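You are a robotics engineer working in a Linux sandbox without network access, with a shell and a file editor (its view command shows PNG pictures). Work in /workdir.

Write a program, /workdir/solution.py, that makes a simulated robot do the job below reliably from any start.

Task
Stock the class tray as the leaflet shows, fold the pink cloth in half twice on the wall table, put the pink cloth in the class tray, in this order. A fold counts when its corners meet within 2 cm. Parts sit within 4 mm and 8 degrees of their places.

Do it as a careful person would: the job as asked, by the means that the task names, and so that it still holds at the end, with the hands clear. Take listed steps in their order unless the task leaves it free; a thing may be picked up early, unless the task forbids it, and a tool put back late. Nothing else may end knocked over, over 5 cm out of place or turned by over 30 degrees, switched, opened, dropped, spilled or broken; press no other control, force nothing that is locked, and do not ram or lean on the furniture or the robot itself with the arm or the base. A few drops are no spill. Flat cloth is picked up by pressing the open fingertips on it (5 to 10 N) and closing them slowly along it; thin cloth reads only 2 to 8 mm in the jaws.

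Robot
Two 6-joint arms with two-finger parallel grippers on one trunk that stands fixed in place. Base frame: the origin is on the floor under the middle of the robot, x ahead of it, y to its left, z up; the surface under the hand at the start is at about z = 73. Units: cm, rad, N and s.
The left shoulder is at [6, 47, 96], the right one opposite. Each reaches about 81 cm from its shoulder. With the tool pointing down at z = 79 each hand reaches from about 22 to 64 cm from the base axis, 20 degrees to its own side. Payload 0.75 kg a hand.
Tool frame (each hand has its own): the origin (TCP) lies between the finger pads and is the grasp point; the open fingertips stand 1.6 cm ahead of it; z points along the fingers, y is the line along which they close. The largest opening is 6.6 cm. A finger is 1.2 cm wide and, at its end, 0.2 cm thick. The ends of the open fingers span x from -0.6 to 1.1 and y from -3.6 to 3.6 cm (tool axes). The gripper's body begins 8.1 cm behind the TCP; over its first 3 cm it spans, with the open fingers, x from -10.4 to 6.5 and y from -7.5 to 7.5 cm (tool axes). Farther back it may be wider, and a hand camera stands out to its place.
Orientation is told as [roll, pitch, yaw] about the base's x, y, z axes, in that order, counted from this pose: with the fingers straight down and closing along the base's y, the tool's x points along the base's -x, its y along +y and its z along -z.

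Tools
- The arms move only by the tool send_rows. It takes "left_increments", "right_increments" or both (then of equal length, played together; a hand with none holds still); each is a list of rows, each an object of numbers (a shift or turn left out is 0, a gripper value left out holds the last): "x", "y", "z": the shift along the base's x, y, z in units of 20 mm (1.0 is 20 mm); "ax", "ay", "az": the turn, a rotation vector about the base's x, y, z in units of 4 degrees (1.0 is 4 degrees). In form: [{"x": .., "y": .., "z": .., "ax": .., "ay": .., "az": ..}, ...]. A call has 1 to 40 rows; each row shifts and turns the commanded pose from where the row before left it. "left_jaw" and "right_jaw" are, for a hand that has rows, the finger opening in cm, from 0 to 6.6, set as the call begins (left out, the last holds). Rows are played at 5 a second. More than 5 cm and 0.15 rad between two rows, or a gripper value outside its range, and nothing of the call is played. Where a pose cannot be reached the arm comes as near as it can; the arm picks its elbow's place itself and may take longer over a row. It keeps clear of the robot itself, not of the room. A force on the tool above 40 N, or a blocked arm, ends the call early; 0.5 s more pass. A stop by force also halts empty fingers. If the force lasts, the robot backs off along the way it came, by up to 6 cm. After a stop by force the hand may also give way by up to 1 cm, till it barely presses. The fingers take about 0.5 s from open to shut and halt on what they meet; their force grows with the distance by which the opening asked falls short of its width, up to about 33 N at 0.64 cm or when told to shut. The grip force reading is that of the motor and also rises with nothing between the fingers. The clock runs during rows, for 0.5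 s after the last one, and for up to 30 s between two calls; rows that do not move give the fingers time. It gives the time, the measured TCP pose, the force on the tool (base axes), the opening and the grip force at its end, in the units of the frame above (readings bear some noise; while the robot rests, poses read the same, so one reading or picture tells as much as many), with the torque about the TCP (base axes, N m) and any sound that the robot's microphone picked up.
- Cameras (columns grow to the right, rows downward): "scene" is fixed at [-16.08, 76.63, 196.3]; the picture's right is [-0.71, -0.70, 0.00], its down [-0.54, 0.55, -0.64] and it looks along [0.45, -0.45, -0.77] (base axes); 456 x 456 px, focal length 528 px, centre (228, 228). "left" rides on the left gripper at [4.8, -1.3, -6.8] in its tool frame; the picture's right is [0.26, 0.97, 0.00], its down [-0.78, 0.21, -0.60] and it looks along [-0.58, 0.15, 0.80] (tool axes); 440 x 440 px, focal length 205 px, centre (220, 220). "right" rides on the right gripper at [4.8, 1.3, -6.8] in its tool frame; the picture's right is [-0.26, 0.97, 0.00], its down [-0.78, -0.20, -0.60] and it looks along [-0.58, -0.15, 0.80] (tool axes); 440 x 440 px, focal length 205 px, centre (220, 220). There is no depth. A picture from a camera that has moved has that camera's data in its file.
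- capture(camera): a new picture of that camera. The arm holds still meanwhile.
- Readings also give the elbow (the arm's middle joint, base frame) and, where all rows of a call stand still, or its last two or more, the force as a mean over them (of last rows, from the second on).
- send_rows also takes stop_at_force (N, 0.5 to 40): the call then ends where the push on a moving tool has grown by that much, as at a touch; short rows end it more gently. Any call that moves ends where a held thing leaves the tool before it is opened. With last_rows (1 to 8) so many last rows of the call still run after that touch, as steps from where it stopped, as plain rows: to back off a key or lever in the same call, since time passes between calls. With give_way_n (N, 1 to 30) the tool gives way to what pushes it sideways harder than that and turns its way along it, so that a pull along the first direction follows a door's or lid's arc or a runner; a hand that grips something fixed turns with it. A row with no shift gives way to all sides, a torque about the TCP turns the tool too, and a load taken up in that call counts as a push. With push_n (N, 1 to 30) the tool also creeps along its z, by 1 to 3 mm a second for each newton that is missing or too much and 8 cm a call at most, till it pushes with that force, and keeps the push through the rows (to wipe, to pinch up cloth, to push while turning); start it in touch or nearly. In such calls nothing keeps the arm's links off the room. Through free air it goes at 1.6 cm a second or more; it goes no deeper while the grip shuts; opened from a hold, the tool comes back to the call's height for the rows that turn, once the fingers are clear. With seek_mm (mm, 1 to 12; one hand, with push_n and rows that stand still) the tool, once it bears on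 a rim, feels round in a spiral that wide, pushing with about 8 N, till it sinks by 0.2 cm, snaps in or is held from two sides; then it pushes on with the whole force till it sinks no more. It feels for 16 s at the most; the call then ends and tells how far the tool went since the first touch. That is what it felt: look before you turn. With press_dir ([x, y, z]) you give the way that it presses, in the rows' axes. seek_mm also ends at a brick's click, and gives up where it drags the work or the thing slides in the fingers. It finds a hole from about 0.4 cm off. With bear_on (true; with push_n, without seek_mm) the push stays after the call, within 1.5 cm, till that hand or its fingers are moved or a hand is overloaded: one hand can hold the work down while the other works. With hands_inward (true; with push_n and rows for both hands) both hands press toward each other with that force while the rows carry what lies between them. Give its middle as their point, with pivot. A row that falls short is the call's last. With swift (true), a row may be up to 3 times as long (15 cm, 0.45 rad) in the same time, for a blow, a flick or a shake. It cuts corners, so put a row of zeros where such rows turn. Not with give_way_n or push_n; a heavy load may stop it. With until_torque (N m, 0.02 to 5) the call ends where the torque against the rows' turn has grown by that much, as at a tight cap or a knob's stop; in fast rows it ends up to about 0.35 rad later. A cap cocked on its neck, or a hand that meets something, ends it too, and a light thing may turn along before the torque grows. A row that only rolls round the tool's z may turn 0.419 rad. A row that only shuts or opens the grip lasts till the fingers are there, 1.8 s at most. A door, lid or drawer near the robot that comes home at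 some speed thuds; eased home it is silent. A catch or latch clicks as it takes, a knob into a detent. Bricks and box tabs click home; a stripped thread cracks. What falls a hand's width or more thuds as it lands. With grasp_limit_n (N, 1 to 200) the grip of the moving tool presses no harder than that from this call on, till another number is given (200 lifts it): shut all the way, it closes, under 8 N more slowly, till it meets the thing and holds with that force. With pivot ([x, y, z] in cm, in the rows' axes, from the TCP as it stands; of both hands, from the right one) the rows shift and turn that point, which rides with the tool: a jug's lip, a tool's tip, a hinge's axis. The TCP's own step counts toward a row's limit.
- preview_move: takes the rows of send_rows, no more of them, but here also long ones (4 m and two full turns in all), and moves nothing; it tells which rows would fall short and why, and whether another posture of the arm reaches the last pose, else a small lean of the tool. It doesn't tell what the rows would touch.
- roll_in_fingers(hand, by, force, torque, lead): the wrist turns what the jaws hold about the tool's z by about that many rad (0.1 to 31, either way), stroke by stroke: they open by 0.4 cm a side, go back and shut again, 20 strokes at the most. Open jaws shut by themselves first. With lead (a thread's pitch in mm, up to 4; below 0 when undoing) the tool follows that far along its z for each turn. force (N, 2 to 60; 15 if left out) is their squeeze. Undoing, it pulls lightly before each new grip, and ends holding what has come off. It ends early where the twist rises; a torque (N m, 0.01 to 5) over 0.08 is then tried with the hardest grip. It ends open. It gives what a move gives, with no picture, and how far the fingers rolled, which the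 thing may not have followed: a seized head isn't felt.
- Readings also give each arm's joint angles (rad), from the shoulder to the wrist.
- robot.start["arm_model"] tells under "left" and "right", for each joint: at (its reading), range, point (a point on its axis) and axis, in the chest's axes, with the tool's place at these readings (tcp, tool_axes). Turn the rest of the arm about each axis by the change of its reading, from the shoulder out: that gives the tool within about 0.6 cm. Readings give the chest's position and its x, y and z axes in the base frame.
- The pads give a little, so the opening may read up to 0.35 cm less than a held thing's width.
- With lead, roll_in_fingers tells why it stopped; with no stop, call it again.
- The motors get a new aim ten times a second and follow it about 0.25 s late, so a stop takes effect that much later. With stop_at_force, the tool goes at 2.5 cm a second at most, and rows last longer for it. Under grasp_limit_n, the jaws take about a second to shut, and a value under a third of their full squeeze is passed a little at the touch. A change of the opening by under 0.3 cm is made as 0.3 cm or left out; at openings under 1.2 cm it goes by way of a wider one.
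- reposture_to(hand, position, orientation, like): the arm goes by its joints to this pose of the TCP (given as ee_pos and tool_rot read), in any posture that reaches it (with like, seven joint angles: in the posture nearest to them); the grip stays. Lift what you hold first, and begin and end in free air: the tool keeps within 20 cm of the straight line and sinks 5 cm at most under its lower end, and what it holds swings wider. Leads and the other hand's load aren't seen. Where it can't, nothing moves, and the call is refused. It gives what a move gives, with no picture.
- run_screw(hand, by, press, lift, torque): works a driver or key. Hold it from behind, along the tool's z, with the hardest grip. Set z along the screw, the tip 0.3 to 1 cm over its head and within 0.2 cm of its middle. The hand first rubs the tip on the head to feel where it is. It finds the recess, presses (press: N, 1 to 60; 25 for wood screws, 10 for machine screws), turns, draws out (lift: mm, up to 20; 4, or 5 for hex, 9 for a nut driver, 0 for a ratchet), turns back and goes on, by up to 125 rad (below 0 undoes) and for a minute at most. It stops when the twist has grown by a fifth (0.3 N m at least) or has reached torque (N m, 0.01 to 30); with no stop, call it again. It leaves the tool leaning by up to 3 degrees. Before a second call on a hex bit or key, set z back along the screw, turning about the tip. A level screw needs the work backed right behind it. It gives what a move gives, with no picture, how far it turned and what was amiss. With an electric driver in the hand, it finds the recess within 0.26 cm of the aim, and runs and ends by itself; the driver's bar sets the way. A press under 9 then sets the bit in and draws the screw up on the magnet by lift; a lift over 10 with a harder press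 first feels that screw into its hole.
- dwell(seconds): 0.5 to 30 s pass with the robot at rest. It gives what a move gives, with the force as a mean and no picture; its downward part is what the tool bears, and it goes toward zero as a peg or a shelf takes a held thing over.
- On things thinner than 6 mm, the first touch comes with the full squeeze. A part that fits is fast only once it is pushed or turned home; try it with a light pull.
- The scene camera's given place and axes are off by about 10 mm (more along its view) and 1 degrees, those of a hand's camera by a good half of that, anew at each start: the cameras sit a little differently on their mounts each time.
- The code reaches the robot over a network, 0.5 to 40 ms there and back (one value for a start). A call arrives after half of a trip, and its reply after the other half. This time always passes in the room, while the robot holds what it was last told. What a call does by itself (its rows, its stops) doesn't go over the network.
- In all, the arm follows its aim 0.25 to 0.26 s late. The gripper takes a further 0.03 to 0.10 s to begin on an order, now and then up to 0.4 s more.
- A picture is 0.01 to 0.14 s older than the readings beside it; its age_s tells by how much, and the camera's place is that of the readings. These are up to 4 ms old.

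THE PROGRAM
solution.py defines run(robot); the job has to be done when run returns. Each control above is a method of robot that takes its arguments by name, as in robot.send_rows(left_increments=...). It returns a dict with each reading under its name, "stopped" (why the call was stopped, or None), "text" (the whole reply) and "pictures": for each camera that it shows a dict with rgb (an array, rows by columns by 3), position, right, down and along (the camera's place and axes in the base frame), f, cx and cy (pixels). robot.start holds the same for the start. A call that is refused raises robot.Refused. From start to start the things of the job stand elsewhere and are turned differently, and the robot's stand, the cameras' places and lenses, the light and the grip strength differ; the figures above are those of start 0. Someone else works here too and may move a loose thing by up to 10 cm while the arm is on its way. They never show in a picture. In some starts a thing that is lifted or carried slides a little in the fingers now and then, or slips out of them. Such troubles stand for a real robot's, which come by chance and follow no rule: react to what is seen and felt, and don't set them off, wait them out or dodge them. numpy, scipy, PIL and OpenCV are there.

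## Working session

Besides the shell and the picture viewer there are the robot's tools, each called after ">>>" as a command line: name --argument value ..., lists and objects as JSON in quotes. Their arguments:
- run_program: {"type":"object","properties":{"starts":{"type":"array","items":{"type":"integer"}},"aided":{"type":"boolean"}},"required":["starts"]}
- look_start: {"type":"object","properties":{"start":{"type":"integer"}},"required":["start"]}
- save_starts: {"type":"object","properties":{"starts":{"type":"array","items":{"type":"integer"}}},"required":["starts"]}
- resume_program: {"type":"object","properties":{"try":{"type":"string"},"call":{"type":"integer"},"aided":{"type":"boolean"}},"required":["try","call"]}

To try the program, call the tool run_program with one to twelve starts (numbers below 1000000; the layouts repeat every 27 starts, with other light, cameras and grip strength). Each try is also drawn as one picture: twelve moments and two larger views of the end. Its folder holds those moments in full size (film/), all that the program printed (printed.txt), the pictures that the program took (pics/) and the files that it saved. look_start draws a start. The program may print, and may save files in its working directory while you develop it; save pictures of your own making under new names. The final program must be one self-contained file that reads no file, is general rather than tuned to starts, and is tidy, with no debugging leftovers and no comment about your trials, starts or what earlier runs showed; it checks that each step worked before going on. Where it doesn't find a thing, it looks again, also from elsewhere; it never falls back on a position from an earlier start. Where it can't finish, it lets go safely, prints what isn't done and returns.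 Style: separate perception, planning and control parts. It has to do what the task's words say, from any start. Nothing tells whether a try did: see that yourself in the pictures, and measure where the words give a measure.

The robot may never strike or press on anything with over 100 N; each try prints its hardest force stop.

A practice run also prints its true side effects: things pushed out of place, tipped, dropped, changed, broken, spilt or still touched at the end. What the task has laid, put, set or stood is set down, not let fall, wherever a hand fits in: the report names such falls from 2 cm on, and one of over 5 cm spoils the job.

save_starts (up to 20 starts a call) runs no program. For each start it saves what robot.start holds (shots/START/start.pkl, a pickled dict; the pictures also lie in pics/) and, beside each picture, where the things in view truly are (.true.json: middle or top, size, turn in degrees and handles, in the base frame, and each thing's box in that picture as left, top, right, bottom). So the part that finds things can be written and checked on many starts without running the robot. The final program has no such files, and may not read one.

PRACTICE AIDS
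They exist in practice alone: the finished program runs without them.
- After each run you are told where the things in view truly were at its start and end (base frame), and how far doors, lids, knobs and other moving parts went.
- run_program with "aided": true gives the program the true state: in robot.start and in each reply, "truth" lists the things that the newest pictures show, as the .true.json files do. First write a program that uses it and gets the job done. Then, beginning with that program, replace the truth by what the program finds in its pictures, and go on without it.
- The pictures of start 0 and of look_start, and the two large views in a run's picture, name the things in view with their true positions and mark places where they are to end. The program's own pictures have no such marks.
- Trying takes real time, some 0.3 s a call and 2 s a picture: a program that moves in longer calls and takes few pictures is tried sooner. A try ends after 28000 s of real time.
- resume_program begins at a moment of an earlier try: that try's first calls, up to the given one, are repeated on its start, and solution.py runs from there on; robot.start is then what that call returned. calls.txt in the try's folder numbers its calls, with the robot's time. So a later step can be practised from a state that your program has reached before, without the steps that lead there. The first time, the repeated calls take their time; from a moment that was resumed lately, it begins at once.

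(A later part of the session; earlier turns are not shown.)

```bash
cd /workdir && wc -l src/*.py exp/*.py && cat src/a_head.py
```

```text
   216 src/a_head.py
   168 src/b_view.py
   127 src/c_cloth.py
   316 src/d_parts.py
   196 src/e_room.py
   230 src/h_plan.py
   206 src/m_arm.py
   146 src/p_job.py
   250 src/q_stock.py
    45 exp/cl.py
    42 exp/cl2.py
    26 exp/collect.py
    13 exp/collect2.py
    61 exp/common.py
    49 exp/dbg.py
    35 exp/f1.py
    59 exp/fold1.py
    89 exp/fold2.py
    62 exp/fold3.py
    24 exp/fold4.py
    58 exp/fold5.py
    53 exp/fold6.py
    59 exp/fold7.py
    57 exp/h.py
    15 exp/j1.py
     7 exp/j2.py
    35 exp/p10.py
    18 exp/p11.py
    57 exp/p12.py
    28 exp/p13.py
    30 exp/p14.py
    34 exp/p15.py
    11 exp/p16.py
    10 exp/p17.py
    39 exp/p18.py
    40 exp/p19.py
    25 exp/p2.py
    36 exp/p20.py
    36 exp/p20_good.py
    17 exp/p3.py
    48 exp/p4.py
    30 exp/p5.py
    25 exp/p6.py
    47 exp/p7.py
    27 exp/p8.py
    16 exp/p9.py
     7 exp/s1.py
     9 exp/x1.py
  3234 total
"""Stock the class tray as the leaflet shows, fold the pink cloth twice and lay it in the tray.

Units are cm and rad in the robot's base frame. The file has five parts: geometry, perception,
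planning, control and the job itself.
"""
from collections import namedtuple
from copy import copy
from dataclasses import dataclass, field, replace
from functools import lru_cache
from itertools import product
from math import acos, atan2, ceil, cos, degrees, hypot, pi, radians, sin

import cv2
import numpy as np
from numpy.linalg import norm
from scipy.ndimage import map_coordinates
from scipy.optimize import least_squares, linear_sum_assignment
from scipy.spatial.transform import Rotation

TABLE_Z = 73.0
UP = np.array([0.0, 0.0, 1.0])
PAD = np.array([0.29, 0.0, 0.9])  # the middle of the finger pads in the tool's frame


class Trouble(Exception):
    """A step did not work."""


# ======================================================================================
# Geometry
# ======================================================================================

def rot(vector):
    return cv2.Rodrigues(np.asarray(vector, float))[0]


def rot_vector(matrix):
    return Rotation.from_matrix(matrix).as_rotvec()


def rot_y(angle):
    return np.array([[cos(angle), 0, sin(angle)], [0, 1, 0], [-sin(angle), 0, cos(angle)]])


def rot_z(angle):
    return np.array([[cos(angle), -sin(angle), 0], [sin(angle), cos(angle), 0], [0, 0, 1]])


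def unit(vectors):
    return vectors / np.maximum(norm(vectors, axis=-1, keepdims=True), 1e-9)


def wrap(angle):
    return (angle + pi) % (2 * pi) - pi


def heading(angle):
    return np.array([cos(angle), sin(angle), 0.0])


def bearing(vector):
    return atan2(vector[1], vector[0])


def angle_between(a, b):
    return acos(np.clip(unit(a) @ unit(b), -1, 1))


class Pose:
    """A place p with axes R (columns). `a @ b` chains poses, `a(points)` maps points."""

    def __init__(self, p, R=np.eye(3)):
        self.p, self.R = np.array(p, float), np.array(R, float)

    def __matmul__(self, other):
        return Pose(self(other.p), self.R @ other.R)

    def __call__(self, points):
        return np.asarray(points, float) @ self.R.T + self.p

    def local(self, points):
        return (np.asarray(points, float) - self.p) @ self.R

    def inverse(self):
        return Pose(-self.p @ self.R, self.R.T)

    def shifted(self, shift):
        return Pose(self.p + shift, self.R)

    def turned(self, vector, about=None):
        about = self.p if about is None else about
        turn = rot(vector)
        return Pose(about + turn @ (self.p - about), turn @ self.R)

    def toward(self, other, share):
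        turn = rot(rot_vector(other.R @ self.R.T) * share)
        return Pose(self.p + (other.p - self.p) * share, turn @ self.R)

    def gap(self, other):
        return norm(other.p - self.p), norm(rot_vector(other.R @ self.R.T))


def tool_axes(azimuth, lean=0.0, roll=0.0):
    """Fingers down, leaning outward by `lean` toward `azimuth` and rolled about themselves."""
    return rot_z(azimuth) @ rot_y(pi - lean) @ rot_z(-roll)


class Kinematics:
    """One arm: waist, shoulder, elbow and a three-joint wrist."""

    UPPER_ARM, FOREARM, HAND = (5.955, 30.0), 30.0, 19.97
    LOW = np.array([-3.0, -1.78, 0.06, -3.0, -1.8, -3.0])
    HIGH = np.array([3.0, 1.2, 3.07, 3.0, 2.16, 3.0])

    def __init__(self, side):
        self.sign = 1 if side == "right" else -1
        self.shoulder = np.array([6.0, -47.0 * self.sign, 96.0])

    def joints(self, q):
        """The elbow, the wrist and the tool's pose."""
        upper = rot_z(self.sign * q[0]) @ rot_y(q[1])
        lower = upper @ rot_y(q[2])
        hand = lower @ rot_z(self.sign * q[3]) @ rot_y(q[4]) @ rot_z(self.sign * q[5])
        elbow = self.shoulder + upper @ [self.UPPER_ARM[0], 0, self.UPPER_ARM[1]]
        wrist = elbow + lower[:, 2] * self.FOREARM
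        return elbow, wrist, Pose(wrist + hand[:, 2] * self.HAND, hand)

    def forward(self, q):
        return self.joints(q)[2]

    def wrist_range(self, pose):
        return norm(pose.p - self.HAND * pose.R[:, 2] - self.shoulder)

    def inverse(self, pose, near=None):
        """The elbow-up joint angles of a pose; beyond reach, those of the stretched arm."""
        w = pose.p - self.HAND * pose.R[:, 2] - self.shoulder
        upper, bend = hypot(*self.UPPER_ARM), atan2(*self.UPPER_ARM)
        span = np.clip(norm(w), 5.0, upper + self.FOREARM - 1e-3)
        inner = acos((upper ** 2 + span ** 2 - self.FOREARM ** 2) / (2 * upper * span))
        q1 = atan2(hypot(w[0], w[1]), w[2]) - inner - bend
        q2 = acos((span ** 2 - upper ** 2 - self.FOREARM ** 2) / (2 * upper * self.FOREARM)) + bend
        m = (rot_z(bearing(w)) @ rot_y(q1 + q2)).T @ pose.R
        q3, q4, q5 = atan2(m[1, 2], m[0, 2]), acos(np.clip(m[2, 2], -1, 1)), atan2(m[2, 1], -m[2, 0])
        signs = np.array([self.sign, 1, 1, self.sign, 1, self.sign])
        both = signs * wrap(np.array([[bearing(w), q1, q2, q3, q4, q5],
                                      [bearing(w), q1, q2, q3 + pi, -q4, q5 + pi]]))
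        if near is None:
            return both[0]
        return both[np.argmin(norm(both - near, axis=1))]

    def nudge(self, q, point, target, joints):
        """Small turns of three joints that bring a point of the tool to a target; if these can't, the first three."""
        here, turns = self.forward(q)(point), np.zeros(6)
        levers = np.array([(self.forward(q + 1e-4 * joint)(point) - here) / 1e-4 for joint in np.eye(6)])
        if np.linalg.svd(levers[joints])[1][-1] < 6:
            joints = [0, 1, 2]
        for _ in range(2):
            turns[joints] += np.linalg.lstsq(levers[joints].T, target - self.forward(q + turns)(point), rcond=0.03)[0]
        return turns

    def reaches(self, pose, spare=1.0):
        q = self.inverse(pose)
        within = (q > self.LOW).all() and (q < self.HIGH).all()
        return within and self.wrist_range(pose) < hypot(*self.UPPER_ARM) + self.FOREARM - spare

    def weight_torques(self, q):
        """Rough torques (N m) of the arm's own weight about the shoulder and the elbow."""
        elbow, wrist, tool = self.joints(q)
        out = heading(self.sign * q[0])
        masses = ((0.7 * elbow + 0.3 * self.shoulder, 0.8), (0.35 * elbow + 0.65 * wrist, 0.73),
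                  (0.55 * wrist + 0.45 * tool.p, 0.72))
        return np.array([sum(0.0981 * m * (p - joint) @ out for p, m in masses[first:])
                         for first, joint in enumerate((self.shoulder, elbow))])


class Box:
    def __init__(self, pose, low, high):
        self.pose = Pose(pose((np.array(low) + high) / 2), pose.R)
        self.half = (np.array(high) - low) / 2
        self.centre, self.size = self.pose.p, norm(self.half)

    def distance(self, points):
        beyond = abs(self.pose.local(points)) - self.half
        return norm(np.maximum(beyond, 0), axis=-1) + np.minimum(beyond.max(-1), 0)


class Cylinder:
    def __init__(self, base, axis, radius, low, high, bore=-9.0):
        self.centre, self.axis, self.half = base + axis * (low + high) / 2, axis, (high - low) / 2
        self.radius, self.bore, self.size = radius, bore, hypot(radius, self.half)

    def distance(self, points):
        offsets = points - self.centre
        along = offsets @ self.axis
        off_axis = np.sqrt(np.maximum((offsets ** 2).sum(-1) - along ** 2, 0))
        side, end = np.maximum(off_axis - self.radius, self.bore - off_axis), abs(along) - self.half
        return np.hypot(np.maximum(side, 0), np.maximum(end, 0)) + np.minimum(np.maximum(side, end), 0)


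def circle(count):
    angles = np.arange(count) * 2 * pi / count
    return np.c_[np.cos(angles), np.sin(angles), np.zeros(count)]


def across(axis):
    """Two directions square to the axis and to each other."""
    first = unit(np.cross(axis, [1, 0, 0] if abs(axis[0]) < 0.7 else [0, 1, 0]))
    return np.array([first, np.cross(axis, first)])


def inset(points, corners):
    """How far points lie inside the anticlockwise corners."""
    inward = np.cross(UP, unit(np.roll(corners, -1, 0) - corners))
    return ((points[:, None] - corners) * inward).sum(2).min(1)
```

```bash
cd /workdir && cat src/m_arm.py src/p_job.py
```

```text
# ======================================================================================
# Control
# ======================================================================================

TOOL_DOWN = np.diag([-1.0, 1.0, -1.0])
ROW_SHIFT, ROW_TURN = 2.0, radians(4.0)
WAIST, SHOULDER, ELBOW, WRIST = 0, 1, 2, 4


class Lag:
    """How far each soft joint trails its command, learnt while the arm works."""

    FRICTION = np.radians([0.15, 0.6, 0.3, 0.25, 0.3, 0.3])
    PER_TORQUE = np.radians([0.0, 0.06, 0.04, 0.0, 0.0, 0.0])
    SAG = np.radians([0.0, -0.13, -0.12, 0.0, 0.0, 0.0])

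    def __init__(self, kinematics):
        self.kinematics = kinematics
        prior = np.stack([np.zeros(6), self.SAG, self.FRICTION, self.PER_TORQUE], 1)
        self.normal = np.tile(np.diag([0.1, 10.0, 0.5, 30.0]), (6, 1, 1))
        self.moment = np.einsum("jab,jb->ja", self.normal, prior)
        self.weights = prior
        self.recent = np.zeros((2, 6))

    def features(self, q, way):
        load = np.r_[0, self.kinematics.weight_torques(q), 0, 0, 0]
        return np.stack([np.ones(6), load, way, way * abs(load)], 1)

    def expected(self, q, way):
        return (self.features(q, way) * self.weights).sum(1) + (self.recent * [1 - way, 1 + way]).sum(0) / 2

    def learn(self, q, way, lag, moved):
        x = self.features(q, way) * moved[:, None]
        self.normal += x[:, :, None] * x[:, None, :]
        self.moment += x * lag[:, None]
        self.weights = np.linalg.solve(self.normal, self.moment[..., None])[..., 0]
        self.recent *= ~moved
        self.correct(way * moved, lag - self.expected(q, way))

    def correct(self, way, miss):
        """Allow for what the joints have just fallen short by, until they next turn far."""
        self.recent += 0.55 * np.clip(miss, -0.01, 0.01) * [way < 0, way > 0]


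class Arm:
    """Moves one hand to true poses, allowing for joint friction and joint offsets."""

    def __init__(self, robot, side):
        self.robot, self.side = robot, side
        self.kinematics = Kinematics(side)
        self.camera = HandCamera(self.kinematics)
        self.lag = Lag(self.kinematics)
        self.offsets = np.zeros(6)
        self.way, self.turned_at = np.zeros(6), np.zeros(6)
        self.take(robot.start)
        self.aim = self.q.copy()
        self.aim_known = False
        self.load = None

    def take(self, reply):
        turn = Rotation.from_euler("xyz", reply[self.side + "_tool_rot"]).as_matrix()
        self.read = Pose(reply[self.side + "_ee_pos"], turn @ TOOL_DOWN)
        self.q = self.kinematics.inverse(self.read, np.delete(reply[self.side + "_joint angles"], 2))
        self.width = reply[self.side + "_width"]
        self.force = np.array(reply[self.side + "_contact_force"])
        self.reply = reply

    @property
    def pose(self):
        return self.kinematics.forward(self.q + self.offsets)

    def angles(self, pose, near=None):
        """The joint readings at which the tool truly has this pose."""
        return self.kinematics.inverse(pose, (self.q if near is None else near) + self.offsets) - self.offsets

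    def jump(self, pose):
        """Go to a pose through free air by the joints; the command is exactly known afterwards."""
        q = self.kinematics.inverse(pose) - self.offsets
        self.way = np.sign(q - self.q)
        aim = q + self.lag.expected(q, self.way)
        goal = self.kinematics.forward(aim)
        orientation = Rotation.from_matrix(goal.R @ TOOL_DOWN).as_euler("xyz")
        self.take(self.robot.reposture_to(hand=self.side, position=goal.p.tolist(), orientation=orientation.tolist(),
                                          like=np.insert(aim, 2, 0.0).tolist()))
        self.aim, self.aim_known = aim, True

    def trace(self, poses, step):
        """Joint angles along straight lines through the poses, easing out at the end."""
        here, q, angles = self.pose, self.q, []
        for pose in poses:
            shift, turn = here.gap(pose)
            count = max(1, ceil(shift / step), ceil(turn / (0.035 * step)))
            for share in np.arange(1, count + 1) / count:
                q = self.angles(here.toward(pose, share), q)
                angles.append(q)
            here = pose
        before = angles[-2] if len(angles) > 1 else self.q
        if abs(q - before).max() > 0.02:
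            angles.insert(-1, 0.25 * before + 0.75 * q)
        return angles

    def aims(self, angles, least=radians(0.1)):
        """Commands that lead each joint by its friction in the way that it turns."""
        aims, last, self.turned_at = [], self.q, self.q
        for q in angles:
            turning = abs(q - last) > least
            way = np.where(turning, np.sign(q - last), self.way)
            self.turned_at = np.where(way != self.way, last, self.turned_at)
            self.way, last = way, np.where(turning, q, last)
            aims.append(q + self.lag.expected(q, self.way))
        return aims

    def rows(self, aims):
        rows, here = [], self.kinematics.forward(self.aim)
        for aim in aims:
            pose = self.kinematics.forward(aim)
            shift, turn = here.gap(pose)
            count = max(1, ceil(shift / 4.8), ceil(turn / 0.145))
            values = np.r_[(pose.p - here.p) / ROW_SHIFT, rot_vector(pose.R @ here.R.T) / ROW_TURN] / count
            rows += [dict(zip(("x", "y", "z", "ax", "ay", "az"), values.tolist()))] * count
            here = pose
        self.aim = aims[-1]
        return rows

    def send(self, rows, jaw=None, **options):
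        for first in range(0, len(rows), 40):
            call = {self.side + "_increments": rows[first:first + 40], **options}
            if jaw is not None:
                call[self.side + "_jaw"] = float(jaw)
            self.take(self.robot.send_rows(**call))
            if self.reply["stopped"]:
                self.guess_aim(0.0)
                return False
        return True

    def guess_aim(self, friction=1.0):
        """Reckon the command from the readings after a call has changed it by itself."""
        self.aim = self.q + friction * self.lag.expected(self.q, self.way)
        self.aim_known = False

    def review(self):
        """Learn from the joints that have just slid: their lag if the command is known, else the command."""
        slid = (self.q - self.turned_at) * self.way
        if abs(self.aim - self.q - self.lag.expected(self.q, self.way)).max() > radians(3.0):
            say('  LOST AIM', self.side, np.degrees(self.aim - self.q), self.q)  #D
            self.guess_aim()
        elif self.aim_known:
            self.lag.learn(self.q, self.way, self.aim - self.q, slid > radians(1.0))
        else:
            self.aim = np.where(slid > radians(0.6), self.q + self.lag.expected(self.q, self.way), self.aim)

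    def move(self, *poses, step=3.0, **options):
        done = self.send(self.rows(self.aims(self.trace(poses, step))), **options)
        if done:
            self.review()
        return done

    def turns_to(self, point, target, joints):
        return self.kinematics.nudge(self.q + self.offsets, point, target, joints)

    def turn(self, *turns, free=True):
        """Turn some joints a little from where they are; the others rest in the middle of their friction."""
        angles, self.way = [self.q + turn for turn in turns], np.zeros(6)
        if self.send(self.rows(self.aims(angles, radians(0.025)))) and free:
            self.lag.correct(self.way, angles[-1] - self.q)

    def nudge(self, point, target):
        """Correct the place of a point of the tool without the shoulder, which sticks the most."""
        self.turn(self.turns_to(point, target, [WAIST, ELBOW, WRIST]))

    def jaws(self, width, rows=2, **options):
        """Work the fingers while no joint leans on its friction, so that the hand keeps still."""
        self.way = np.zeros(6)
        self.send(self.rows([self.q + self.lag.expected(self.q, self.way)] * rows), width, **options)

    def picture(self):
        return self.robot.capture(camera=self.side)["pictures"][self.side]

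    def look(self):
        return self.camera.view(self.picture(), self.q, self.offsets, self.width)


def move_together(arms, paths, **options):
    """Move both hands along paths with equally many close poses."""
    rows = []
    for arm, path in zip(arms, paths):
        angles = [arm.q]
        for pose in path:
            angles.append(arm.angles(pose, angles[-1]))
        rows.append(arm.rows(arm.aims(angles[1:])))
    count = max(map(len, rows))
    rows = [r + [{}] * (count - len(r)) for r in rows]
    for first in range(0, count, 40):
        reply = arms[0].robot.send_rows(**{arm.side + "_increments": r[first:first + 40] for arm, r in zip(arms, rows)},
                                        **options)
        for arm in arms:
            arm.take(reply)
            if reply["stopped"]:
                arm.guess_aim(0.0)
        if reply["stopped"]:
            return False
    for arm in arms:
        arm.review()
    return True


# ======================================================================================
# The job: getting to know the room
# ======================================================================================

# Looks for the left hand: x, y, z, then turn from the radial direction, lean and roll in degrees.
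CLOTH_LOOKS = [(32, 14, 100, 0, 0, 20), (36, 4, 102, 0, 10, 55), (42, -2, 100, 0, 25, 20), (45, 0, 96, 35, 25, -35),
               (40, 8, 90, -30, 10, 70), (38, 12, 90, 0, -10, -20), (28, 20, 88, 0, 25, 0)]
PART_LOOKS = [(35, 30, 95, 15, -15, 0), (35, 48, 95, -17, -15, 0), (44, 54, 94, -25, -20, 0), (44, 39, 94, -3, -20, 0),
              (44, 24, 94, 16, -20, 0), (54, 24, 94, 10, -5, 0), (54, 39, 94, -5, -5, 0), (54, 54, 94, -23, -5, 0),
              (60, 50, 92, -18, 10, 0), (60, 34, 92, -2, 10, 0)]
TRAY_LOOKS = [(36, 32, 100, 0, 0, 15), (48, 32, 98, 0, -10, 25)]
PARKING = (36, 42, 98, 0, 0, 0)


def look_pose(arm, x, y, z, turn, lean, roll):
    """A pose given for the left hand; the right one takes its mirror image."""
    side = -arm.kinematics.sign
    place = np.array([x, side * y, z])
    azimuth = bearing(place - arm.kinematics.shoulder) + side * radians(turn)
    return Pose(place, tool_axes(azimuth, radians(lean), side * radians(roll)))


class Station:
    """The two arms and what they know of the room."""

    def __init__(self, robot):
        self.robot = robot
        self.left, self.right = self.arms = Arm(robot, "left"), Arm(robot, "right")
        self.room = None

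    def travel(self, arm, goal, load=None, jaw=None):
        """Go through free air to above the goal, once the other hand is out of the way."""
        for other in self.arms:
            if other is not arm and norm(other.pose.p - goal.p) < 33 and other.pose.p[1] * other.kinematics.sign > -25:
                self.park(other)
        if jaw is not None and raised(arm.pose).p[2] > arm.pose.p[2] + 0.5:
            arm.move(raised(arm.pose))
        if arm.q[WRIST] < 0.08:
            self.unfold_wrist(arm)
        route = plan_route(arm.kinematics, self.room, arm.pose, goal, load) if self.room else [goal]
        if not arm.move(*route, step=3.5 if load else 4.5, jaw=jaw):
            raise Trouble(f"the {arm.side} hand was stopped on its way")
        if norm(arm.pose.p - route[-1].p) > 2.0:
            say('  SHORT', arm.side, arm.pose.p - route[-1].p, arm.q)  #D
            arm.move(route[-1])

    @staticmethod
    def unfold_wrist(arm):
        """Bend the wrist back to its usual side, high above the table."""
        q = arm.kinematics.inverse(arm.pose.shifted(8 * UP))
        arm.move(arm.pose.shifted(8 * UP))
        say('  UNFOLD', arm.side, arm.q)  #D
        arm.jump(arm.kinematics.forward(np.r_[q[:3], 0.0, 0.6, 0.0]))

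    def park(self, arm):
        self.travel(arm, look_pose(arm, *PARKING))

    def release(self, arm, opening):
        arm.jaws(opening, 3)
        arm.load = None
        arm.move(raised(arm.pose), step=2.0)

    def let_go(self):
        """Empty both hands and lift them clear; a part that is still held is first lowered onto what is below it."""
        for arm in self.arms:
            if arm.load and arm.width > 1.0:
                drop = distances(self.room.floors(), arm.load.moved(arm.pose).hull()).min()
                arm.move(arm.pose.shifted(-max(drop - 0.3, 0) * UP), step=1.0, stop_at_force=20)
            if arm.width < 6.0 or raised(arm.pose).p[2] > arm.pose.p[2] + 0.5:
                self.release(arm, min(arm.width + 2.0, 6.6))

    def looks(self, arm, places, load=None):
        views = []
        for place in places:
            self.travel(arm, look_pose(arm, *place), load, None if load else 6.6)
            view = arm.look()
            views.append(view.without([load.moved(view.tool)]) if load else view)
        return views

    def calibrate(self, arm):
        """Find the hand camera's mount and the arm's joint offsets; gives the views and the cloth's corners."""
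        shots = []
        for place in CLOTH_LOOKS:
            self.travel(arm, look_pose(arm, *place), jaw=6.6)
            shots.append((arm.picture(), arm.read, arm.q))
        self.park(arm)
        camera = arm.camera
        camera.find_mount([shot[0] for shot in shots], [shot[1] for shot in shots], arm.width)
        camera.gains = table_gains([camera.view(picture, q, arm.offsets, arm.width) for picture, _, q in shots])
        views = [camera.view(picture, q, arm.offsets, arm.width) for picture, _, q in shots]
        arm.offsets, corners, _ = find_offsets(camera, views)
        return views, corners

    def get_to_know_room(self):
        for arm in self.arms:
            arm.jump(look_pose(arm, *PARKING))
        views, corners = map(list, zip(*[self.calibrate(arm) for arm in self.arms]))
        corners[1] = min((np.roll(corners[1], k, 0) for k in range(4)), key=lambda c: norm(c - corners[0]))
        turns = waist_offsets([arm.kinematics.shoulder for arm in self.arms], corners)
        for arm, turn, own in zip(self.arms, turns, views):
            arm.offsets[0] = turn * arm.kinematics.sign
            for view in own:
                arm.camera.place(view, arm.offsets)
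        cloth_views = views[0] + views[1]
        part_views = self.looks(self.left, PART_LOOKS) + views[0]
        low, high = find_table(part_views)
        self.room = room = Room(low, high, find_board(part_views, low, high), find_leaflet(cloth_views + part_views[:7], low, high))
        self.look_for_tray()
        room.cloth = find_cloth(cloth_views, 0.0)
        room.spots = flat_spots(cloth_views, room.cloth)
        self.search(leaflet_parts(), part_views, low + [0, 55, 0], high)

    def search(self, parts, views, low, high):
        low, high = np.maximum(low, self.room.low) - 1, np.minimum(high, self.room.high) + 1
        floors = (TABLE_Z, TABLE_Z + BOARD_TOP)
        maps = {kind: likely_places(views, kind, low, high, floors) for kind in {part.kind for part in parts}}
        for part in parts:
            found = find_part(part, maps[part.kind], views)
            if found:
                self.room.parts[part.colour] = found

    def look_for(self, part, near):
        """Search round the place where a part was last, then all over the table."""
        room = self.room
        points = [room.low + [x, y, 0] for y in (85, 60, 40, 15) for x in (12, 34)]
        if near is not None:
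            points = [near] + sorted(points, key=lambda point: norm(point - near))
        for point in points:
            arm, views = min(self.arms, key=lambda arm: norm(arm.kinematics.shoulder - point)), []
            for pose in looks_round(arm.kinematics, room, point):
                self.travel(arm, pose, jaw=6.6)
                views.append(arm.look())
                dbg(arm, 'search', None)  #D
            if views:
                self.search([part], views, point - 17, point + 17)
            say('  searched', part, point, room.parts.get(part.colour) and room.parts[part.colour].centre)  #D
            if part.colour in room.parts:
                return
        raise Trouble(f"the {part} is nowhere to be seen")

    def look_for_tray(self, load=None):
        views = self.looks(self.right, TRAY_LOOKS, load)
        tray = find_tray(views, self.room.stocked, self.room.low, self.room.high)
        if tray is None:
            raise Trouble("the tray is nowhere to be seen")
        self.room.tray = tray
```

```bash
cd /workdir && cat src/q_stock.py exp/dbg.py exp/s1.py
```

```text
# ======================================================================================
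# The job: stocking the tray
# ======================================================================================

DIP_JOINTS = [WAIST, SHOULDER, WRIST]
SEARCH_PATTERN = [(0, 0), (0, 0), (-0.15, 0), (0.15, 0), (0, 0.15), (0, -0.15), (0, 0), (-0.25, 0), (0.25, 0)]


class Stocker:
    """Brings the parts to the tray; the left hand passes them to the right one by way of the cloth."""

    def __init__(self, station):
        self.station, self.room = station, station.room
        self.left, self.right = station.arms
        self.last_seen = None

    def stock(self, part):
        self.last_seen, troubles = None, []
        for _ in range(14):
            if part.colour not in self.room.parts:
                self.station.look_for(part, self.last_seen)
            try:
                if self.advance(self.room.parts[part.colour]):
                    return
            except Trouble as trouble:
                say('TROUBLE', G['r'].n, part, trouble)  #D
                troubles.append(str(trouble))
                self.room.parts.pop(part.colour, None)
                self.station.let_go()
                if len(troubles) > 5:
                    break
        raise Trouble(troubles[-1] if troubles else f"the {part} could not be stood up")

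    def advance(self, part):
        """Take the part one step nearer to its place; true once it sits there."""
        room, self.last_seen = self.room, part.centre
        if room.is_seated(part):
            room.stocked.append(room.parts.pop(part.colour))
            return True
        if part.upright:
            grasp = plan_carry(self.right.kinematics, room, part, [(0, room.seated(part))], release_heights(part))
            if grasp.pose:
                held = self.pick(self.right, part, grasp)
                return held is not None and self.insert(held)
        goals = self.relay(part)
        arm, grasp = min(((arm, plan_carry(arm.kinematics, room, part, goals)) for arm in self.station.arms),
                         key=lambda choice: choice[1].cost)
        if grasp.pose is None:
            raise Trouble(f"no hand can get at the {part}")
        held = self.pick(arm, part, grasp)
        if held:
            self.put_down(arm, goals)
        return False

    def relay(self, part):
        return relay_goals(part, relay_spot(self.room, [arm.kinematics.shoulder for arm in self.station.arms], part))

    def sight(self, arm, part, radius):
        view = arm.look()
        seen = refit_part(part, view, radius)
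        dbg(arm, 'sight', seen or part)  #D
        if seen is None:
            raise Trouble(f"the {part} is not where it was")
        return seen if seen.upright else with_cap_found(seen, [view])

    def pick(self, arm, part, grasp):
        """Take a part and lift it a little; gives it in the tool's frame, or None if the grasp needs new thought."""
        say('pick', arm.side, part, part.centre, part.axis, desc(grasp))  #D
        self.station.travel(arm, grasp.pose.shifted(-5 * grasp.pose.R[:, 2]), jaw=6.6)
        seen = self.sight(arm, part, 3.0)
        if norm(seen.centre - part.centre) > 1.2 or seen.axis @ part.axis < 0.95:
            self.room.parts[part.colour] = seen
            return None
        pose = grasp.pose.shifted(seen.centre - part.centre)
        arm.move(raised(pose), pose.shifted(3.0 * UP), step=2.0, jaw=grasp.opening)
        seen = self.sight(arm, seen, 1.5)
        pose = grasp.pose.turned(np.cross(part.axis, seen.axis) * (not part.upright), part.centre).shifted(seen.centre - part.centre)
        arm.move(pose.shifted(0.15 * UP), step=1.2)
        for _ in range(2):
            if norm(arm.pose(PAD) - pose(PAD)) > 0.18:
                arm.nudge(PAD, pose(PAD))
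        say('  at', arm.pose.p - pose.p)  #D
        arm.jaws(0.0, 6, grasp_limit_n=7)
        say('  width', arm.width, arm.reply[arm.side + '_gripper_force'], arm.pose.p - pose.p)  #D
        if not self.holds(arm, part):
            raise Trouble(f"the fingers missed the {part}")
        held = seen.moved(arm.pose.inverse())
        arm.load = replace(held, centre=held.centre * [1, 0, 1], axis=unit(held.axis * [1, 0, 1]))
        del self.room.parts[part.colour]
        arm.move(arm.pose.shifted(2 * UP), step=1.0)
        arm.jaws(0.0, grasp_limit_n=200)
        say('  squeezed', arm.width, arm.reply[arm.side + '_gripper_force'])  #D
        return arm.load

    @staticmethod
    def holds(arm, part):
        return abs(arm.width - 2 * part.kind.radius + 0.2) < 0.45

    def carry(self, arm, pose):
        try:
            self.station.travel(arm, pose, arm.load)
        finally:
            self.last_seen = arm.pose.p

    def feel(self, arm):
        """Look at the held part; gives the view."""
        if not self.holds(arm, arm.load):
            raise Trouble(f"the {arm.load} slipped out of the fingers")
        view = arm.look()
        found = refit_held(arm.load, view)
        dbg(arm, 'held', found.moved(view.tool), norm(found.centre - arm.load.centre), found.centre)  #D
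        if found.fit > 0.35:
            arm.load = found
        return view

    def put_down(self, arm, goals):
        """Set the held part on the cloth without pressing on it, for the cloth would cling to it."""
        for _ in range(3):
            release = plan_release(arm.kinematics, self.room, arm.load, goals)
            if release.pose is None:
                raise Trouble(f"the {arm.load} cannot be set down as it is held")
            goal = arm.load.moved(release.pose)
            self.carry(arm, release.pose)
            arm.move(release.pose.shifted(2.5 * UP), step=2.0)
            self.feel(arm)
            pose = min(holding_poses(arm.load, goal), key=lambda pose: pose.gap(release.pose)[1])
            if pose.gap(release.pose)[1] < 0.15:
                break
        arm.move(pose.shifted(0.9 * UP), step=1.0)
        middle = arm.load.centre
        for _ in range(3):
            above = (arm.pose(middle) - goal.centre)[2]
            if above > 0.35:
                arm.nudge(middle, arm.pose(middle) - (above - 0.2) * UP)
        say('  down', arm.pose.p - pose.p, arm.force)  #D
        self.room.parts[goal.colour] = replace(goal, centre=arm.pose(middle) - (arm.pose(middle) - goal.centre) * UP)
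        self.station.release(arm, release.opening)

    def refit_tray(self, view, stock, reaches):
        """False if the tray is not where it was."""
        tray = fit_tray(self.room.tray, stock, view.without(self.room.parts.values()), reaches)
        if tray.fit > 0.4:
            self.room.tray = tray
        dbgtray(self.right, tray)  #D
        return tray.fit > 0.4

    def survey(self, reaches=(10, 6, 4, 3, 2, 2)):
        """Look at the part in the right hand and at the tray behind it."""
        view = self.feel(self.right)
        return self.refit_tray(view.without([self.right.load.moved(view.tool)]), self.room.stocked, reaches)

    def insert(self, part):
        """Bring the held part into its place; true if it is seen to sit there."""
        arm, room = self.right, self.room
        for aside in SEARCH_PATTERN:
            release = self.hover(part)
            if release.pose is None:
                break
            if self.line_up(aside) and self.dip():
                self.lower(part.place[2] + max((release.pose(arm.load.foot) - room.seated(part).foot)[2], 0.25))
                self.station.release(arm, release.opening)
                return self.check_seat(part)
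        self.put_down(arm, self.relay(part))
        return False

    def hover(self, part):
        """Hold the part upright just above its mouth, in a way that will let the fingers go; gives that release."""
        arm, room = self.right, self.room
        mouth = np.r_[part.place[:2], MOUTHS[part.kind]]
        for _ in range(8):
            tray, now = room.tray.pose, arm.load.moved(arm.pose)
            release = plan_release(arm.kinematics, room, arm.load, [(0, room.seated(part))], release_heights(part), arm.pose)
            miss, lean = tray.local(now.foot) - mouth, np.cross(now.axis, tray.R[:, 2])
            say('  hover', part, miss, 'lean', degrees(norm(lean)), desc(release))  #D
            if release.pose is None:
                break
            turn = arm.pose.gap(release.pose)[1]
            if norm(miss[:2]) < 0.8 and 0.3 < miss[2] < 1.6 and norm(lean) < 0.045 and turn < 0.2:
                return release
            if miss[2] < 0.4 and norm(miss[:2]) < 3:
                arm.move(arm.pose.shifted((1.2 - miss[2]) * UP), step=1.0)
            if norm(miss[:2]) > 3 or turn > 0.3:
                self.carry(arm, release.pose)
                if not self.survey((20, 14, 10, 8, 6, 4, 3, 2, 2)):
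                    self.station.look_for_tray(arm.load)
            else:
                pose = release.pose.shifted(tray(mouth + 0.9 * UP) - release.pose(arm.load.foot))
                arm.move(pose.shifted(0.8 * UP), pose, step=1.5)
                self.survey()
        return Move()

    def line_up(self, aside):
        """Shift the part until a turn of the shoulder alone would lead its foot into the mouth."""
        arm, part = self.right, self.right.load
        for _ in range(4):
            for attempt in range(4):
                turns = arm.turns_to(arm.load.foot, self.room.tray.pose(np.r_[part.place[:2] + aside, MOUTHS[part.kind]]), DIP_JOINTS)
                turns[SHOULDER] = 0.0
                off = norm(arm.kinematics.forward(arm.q + arm.offsets + turns)(arm.load.foot) - arm.pose(arm.load.foot))
                say('    off', off)  #D
                if off < (0.06 if attempt else 0.1):
                    break
                arm.turn(turns)
            if attempt == 0:
                break
            self.survey()
        return self.room.tray.pose.local(arm.pose(arm.load.foot))[2] > MOUTHS[part.kind] + 0.1

    def dip(self):
        """Lower the lined-up part; true if its foot is seen to have entered the mouth."""
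        arm, part, tray = self.right, self.right.load, self.room.tray.pose
        mouth = np.r_[part.place[:2], MOUTHS[part.kind]]
        slant = arm.turns_to(part.foot, tray(mouth - 0.4 * UP), DIP_JOINTS) * np.eye(6)[SHOULDER]
        onward = arm.turns_to(part.foot, arm.pose(part.foot) - 0.55 * UP, DIP_JOINTS)
        arm.turn(slant / 3, slant * 2 / 3, slant, slant, slant + onward, free=False)
        miss = tray.local(arm.pose(part.foot)) - mouth
        say('  dipped', miss, arm.force)  #D
        if miss[2] > 0.15:
            arm.turn(onward, 1.5 * onward, free=False)
        self.survey()
        miss = self.room.tray.pose.local(arm.pose(arm.load.foot)) - mouth
        say('  PECK', part.kind.name, miss, 'IN' if miss[2] < -0.35 and norm(miss[:2]) < 0.45 else 'blocked', arm.force)  #D
        return miss[2] < -0.35 and norm(miss[:2]) < 0.45

    def lower(self, level):
        """Slide the part down its hole or peg until its foot is at this level of the tray."""
        arm, tray = self.right, self.room.tray.pose
        now = arm.load.moved(arm.pose)
        start = arm.pose.turned(np.cross(now.axis, tray.R[:, 2]), now.foot).shifted(tray(np.r_[now.place[:2], level]) - now.foot)
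        for _ in range(6):
            height = tray.local(arm.pose(arm.load.foot))[2]
            if height < level + 0.25:
                return
            arm.move(start.shifted(max(height - 2.0 - level, 0) * tray.R[:, 2]), step=0.7)
            say('  lower', tray.local(arm.pose(arm.load.foot)) - [*arm.load.place[:2], level], arm.force)  #D
            if tray.local(arm.pose(arm.load.foot))[2] > height - 0.1:
                return

    def check_seat(self, part):
        room, view = self.room, self.right.look()
        G['part'] = room.seated(part); G['t'] = None  #D
        self.refit_tray(view.without([room.seated(part)]), room.stocked, (12, 8, 6, 4, 3, 2, 2))
        seen = fit_part(room.seated(part), [view], [8, 8, 8, 40, 40, 40], (4, 3, 2, 2))
        dbg(self.right, 'seated', seen, room.tray.pose.local(seen.foot) - part.place, part_quality(seen, [view]));dbgtray(self.right, room.tray)  #D
        if part_quality(seen, [view]) < 0.15 or not room.is_seated(seen):
            raise Trouble(f"the {part} did not go home")
        room.stocked.append(part)
        return True


import pickle,os,time
np.set_printoptions(precision=2,suppress=True,linewidth=170)
OUT=open('out.txt','w');G={}
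def say(*a): print(*[f'{x:.2f}' if isinstance(x,float) else x for x in a],file=OUT,flush=True)
class Rec:
    def __init__(s,robot): s.r=robot; s.start=robot.start; s.Refused=robot.Refused; s.truth=robot.start.get('truth'); s.n=0; G['r']=s; s.t=0
    def __getattr__(s,name):
        def call(**k):
            r=getattr(s.r,name)(**k); s.n+=1
            if name=='capture': s.truth=r.get('truth')
            else:
                s.t=r.get('t',s.t)
                if r.get('stopped'): say('STOP',s.n,r['stopped'][:200])
            return r
        return call
_look=Arm.look
def look(s):
    G['v']=v=_look(s);G['im']=None;return v
Arm.look=look
def canvas():
    if G.get('im') is None: G['im']=cv2.resize(np.clip(G['v'].rgb,0,255).astype(np.uint8)[...,::-1],None,fx=2,fy=2,interpolation=cv2.INTER_CUBIC)
    return G['im']
def dots(pts,col):
    v=G['v'];u=v.project(pts);im=canvas()
    for p in u[v.sees(u)]: cv2.circle(im,tuple(np.round((p*2+.5)*4).astype(int).tolist()),5,col,-1,cv2.LINE_AA,2)
    cv2.imwrite(f"d{G['r'].n:04d}.jpg",im[::-1,::-1],[cv2.IMWRITE_JPEG_QUALITY,92])
def truth(name): return [t for t in G['r'].truth or [] if name in t['name']]
def dbg(arm,tag,part,*more):
    v=G['v'];G['part']=part
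    pickle.dump(dict(rgb=v.rgb.astype(np.float16),cam=(v.camera.p,v.camera.R),tool=(v.tool.p,v.tool.R),free=v.free,f=v.f,part=part and (part.colour,part.centre,part.axis),tag=tag,truth=G['r'].truth),open(f"v{G['r'].n:04d}.pkl",'wb'))
    if part is None: return dots(np.array([[0,0,300.]]),(0,0,0))
    dots(part_outline(part,v.camera.p)[0],(0,255,0))
    t=G['t']=min(truth(part.kind.name),key=lambda t:norm(t['centre']-part.centre),default=None)
    say(' ',G['r'].n,tag,part.centre,f'fit {part.fit:.2f}',*more,*(('t-e',t['centre']-part.centre,t['tilt']) if t else ()))
def dbgtray(arm,tray):
    dots(tray.pose(tray.edges(tray.pose.local(G['v'].camera.p),G['room'].stocked)[0]),(0,0,255))
    T=[t for t in truth('class tray') if 'centre' in t]
    if T and G.get('t'):
        P=Pose([*T[0]['centre'][:2],73],rot_z(radians(T[0]['yaw']+90)))
        say('    REL',G['part'].kind.name,P.local(G['t']['centre'])-tray.pose.local(G['part'].centre),T[0]['centre'][:2],T[0]['yaw'],f'{tray.fit:.2f}')
def desc(m):
    if m.pose is None: return 'NONE'
    z=m.pose.R[:,2];return f"cost {m.cost:.1f} lean {degrees(acos(-z[2])):.0f} az {degrees(bearing(z)):.0f} open {m.opening:.1f}"
def run(robot):
    robot=Rec(robot);t0=time.time()
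    try: go(robot)
    except Exception:
        import traceback;say(traceback.format_exc()[-700:])
    say('end',robot.n,robot.t,time.time()-t0,time.process_time())
def go(robot):
    st=Station(robot);st.get_to_know_room();G['room']=r=st.room
    say('room',robot.n,r.low,r.tray and r.tray.fit,len(r.parts),np.degrees(st.left.offsets),np.degrees(st.right.offsets))
    S=Stocker(st);P=leaflet_parts()
    for p in P:
        try: S.stock(p);say('DONE',p,robot.n,robot.t,[t.get('corners') for t in truth('cloth')])
        except Trouble as t: say('FAILED',p,t)
```

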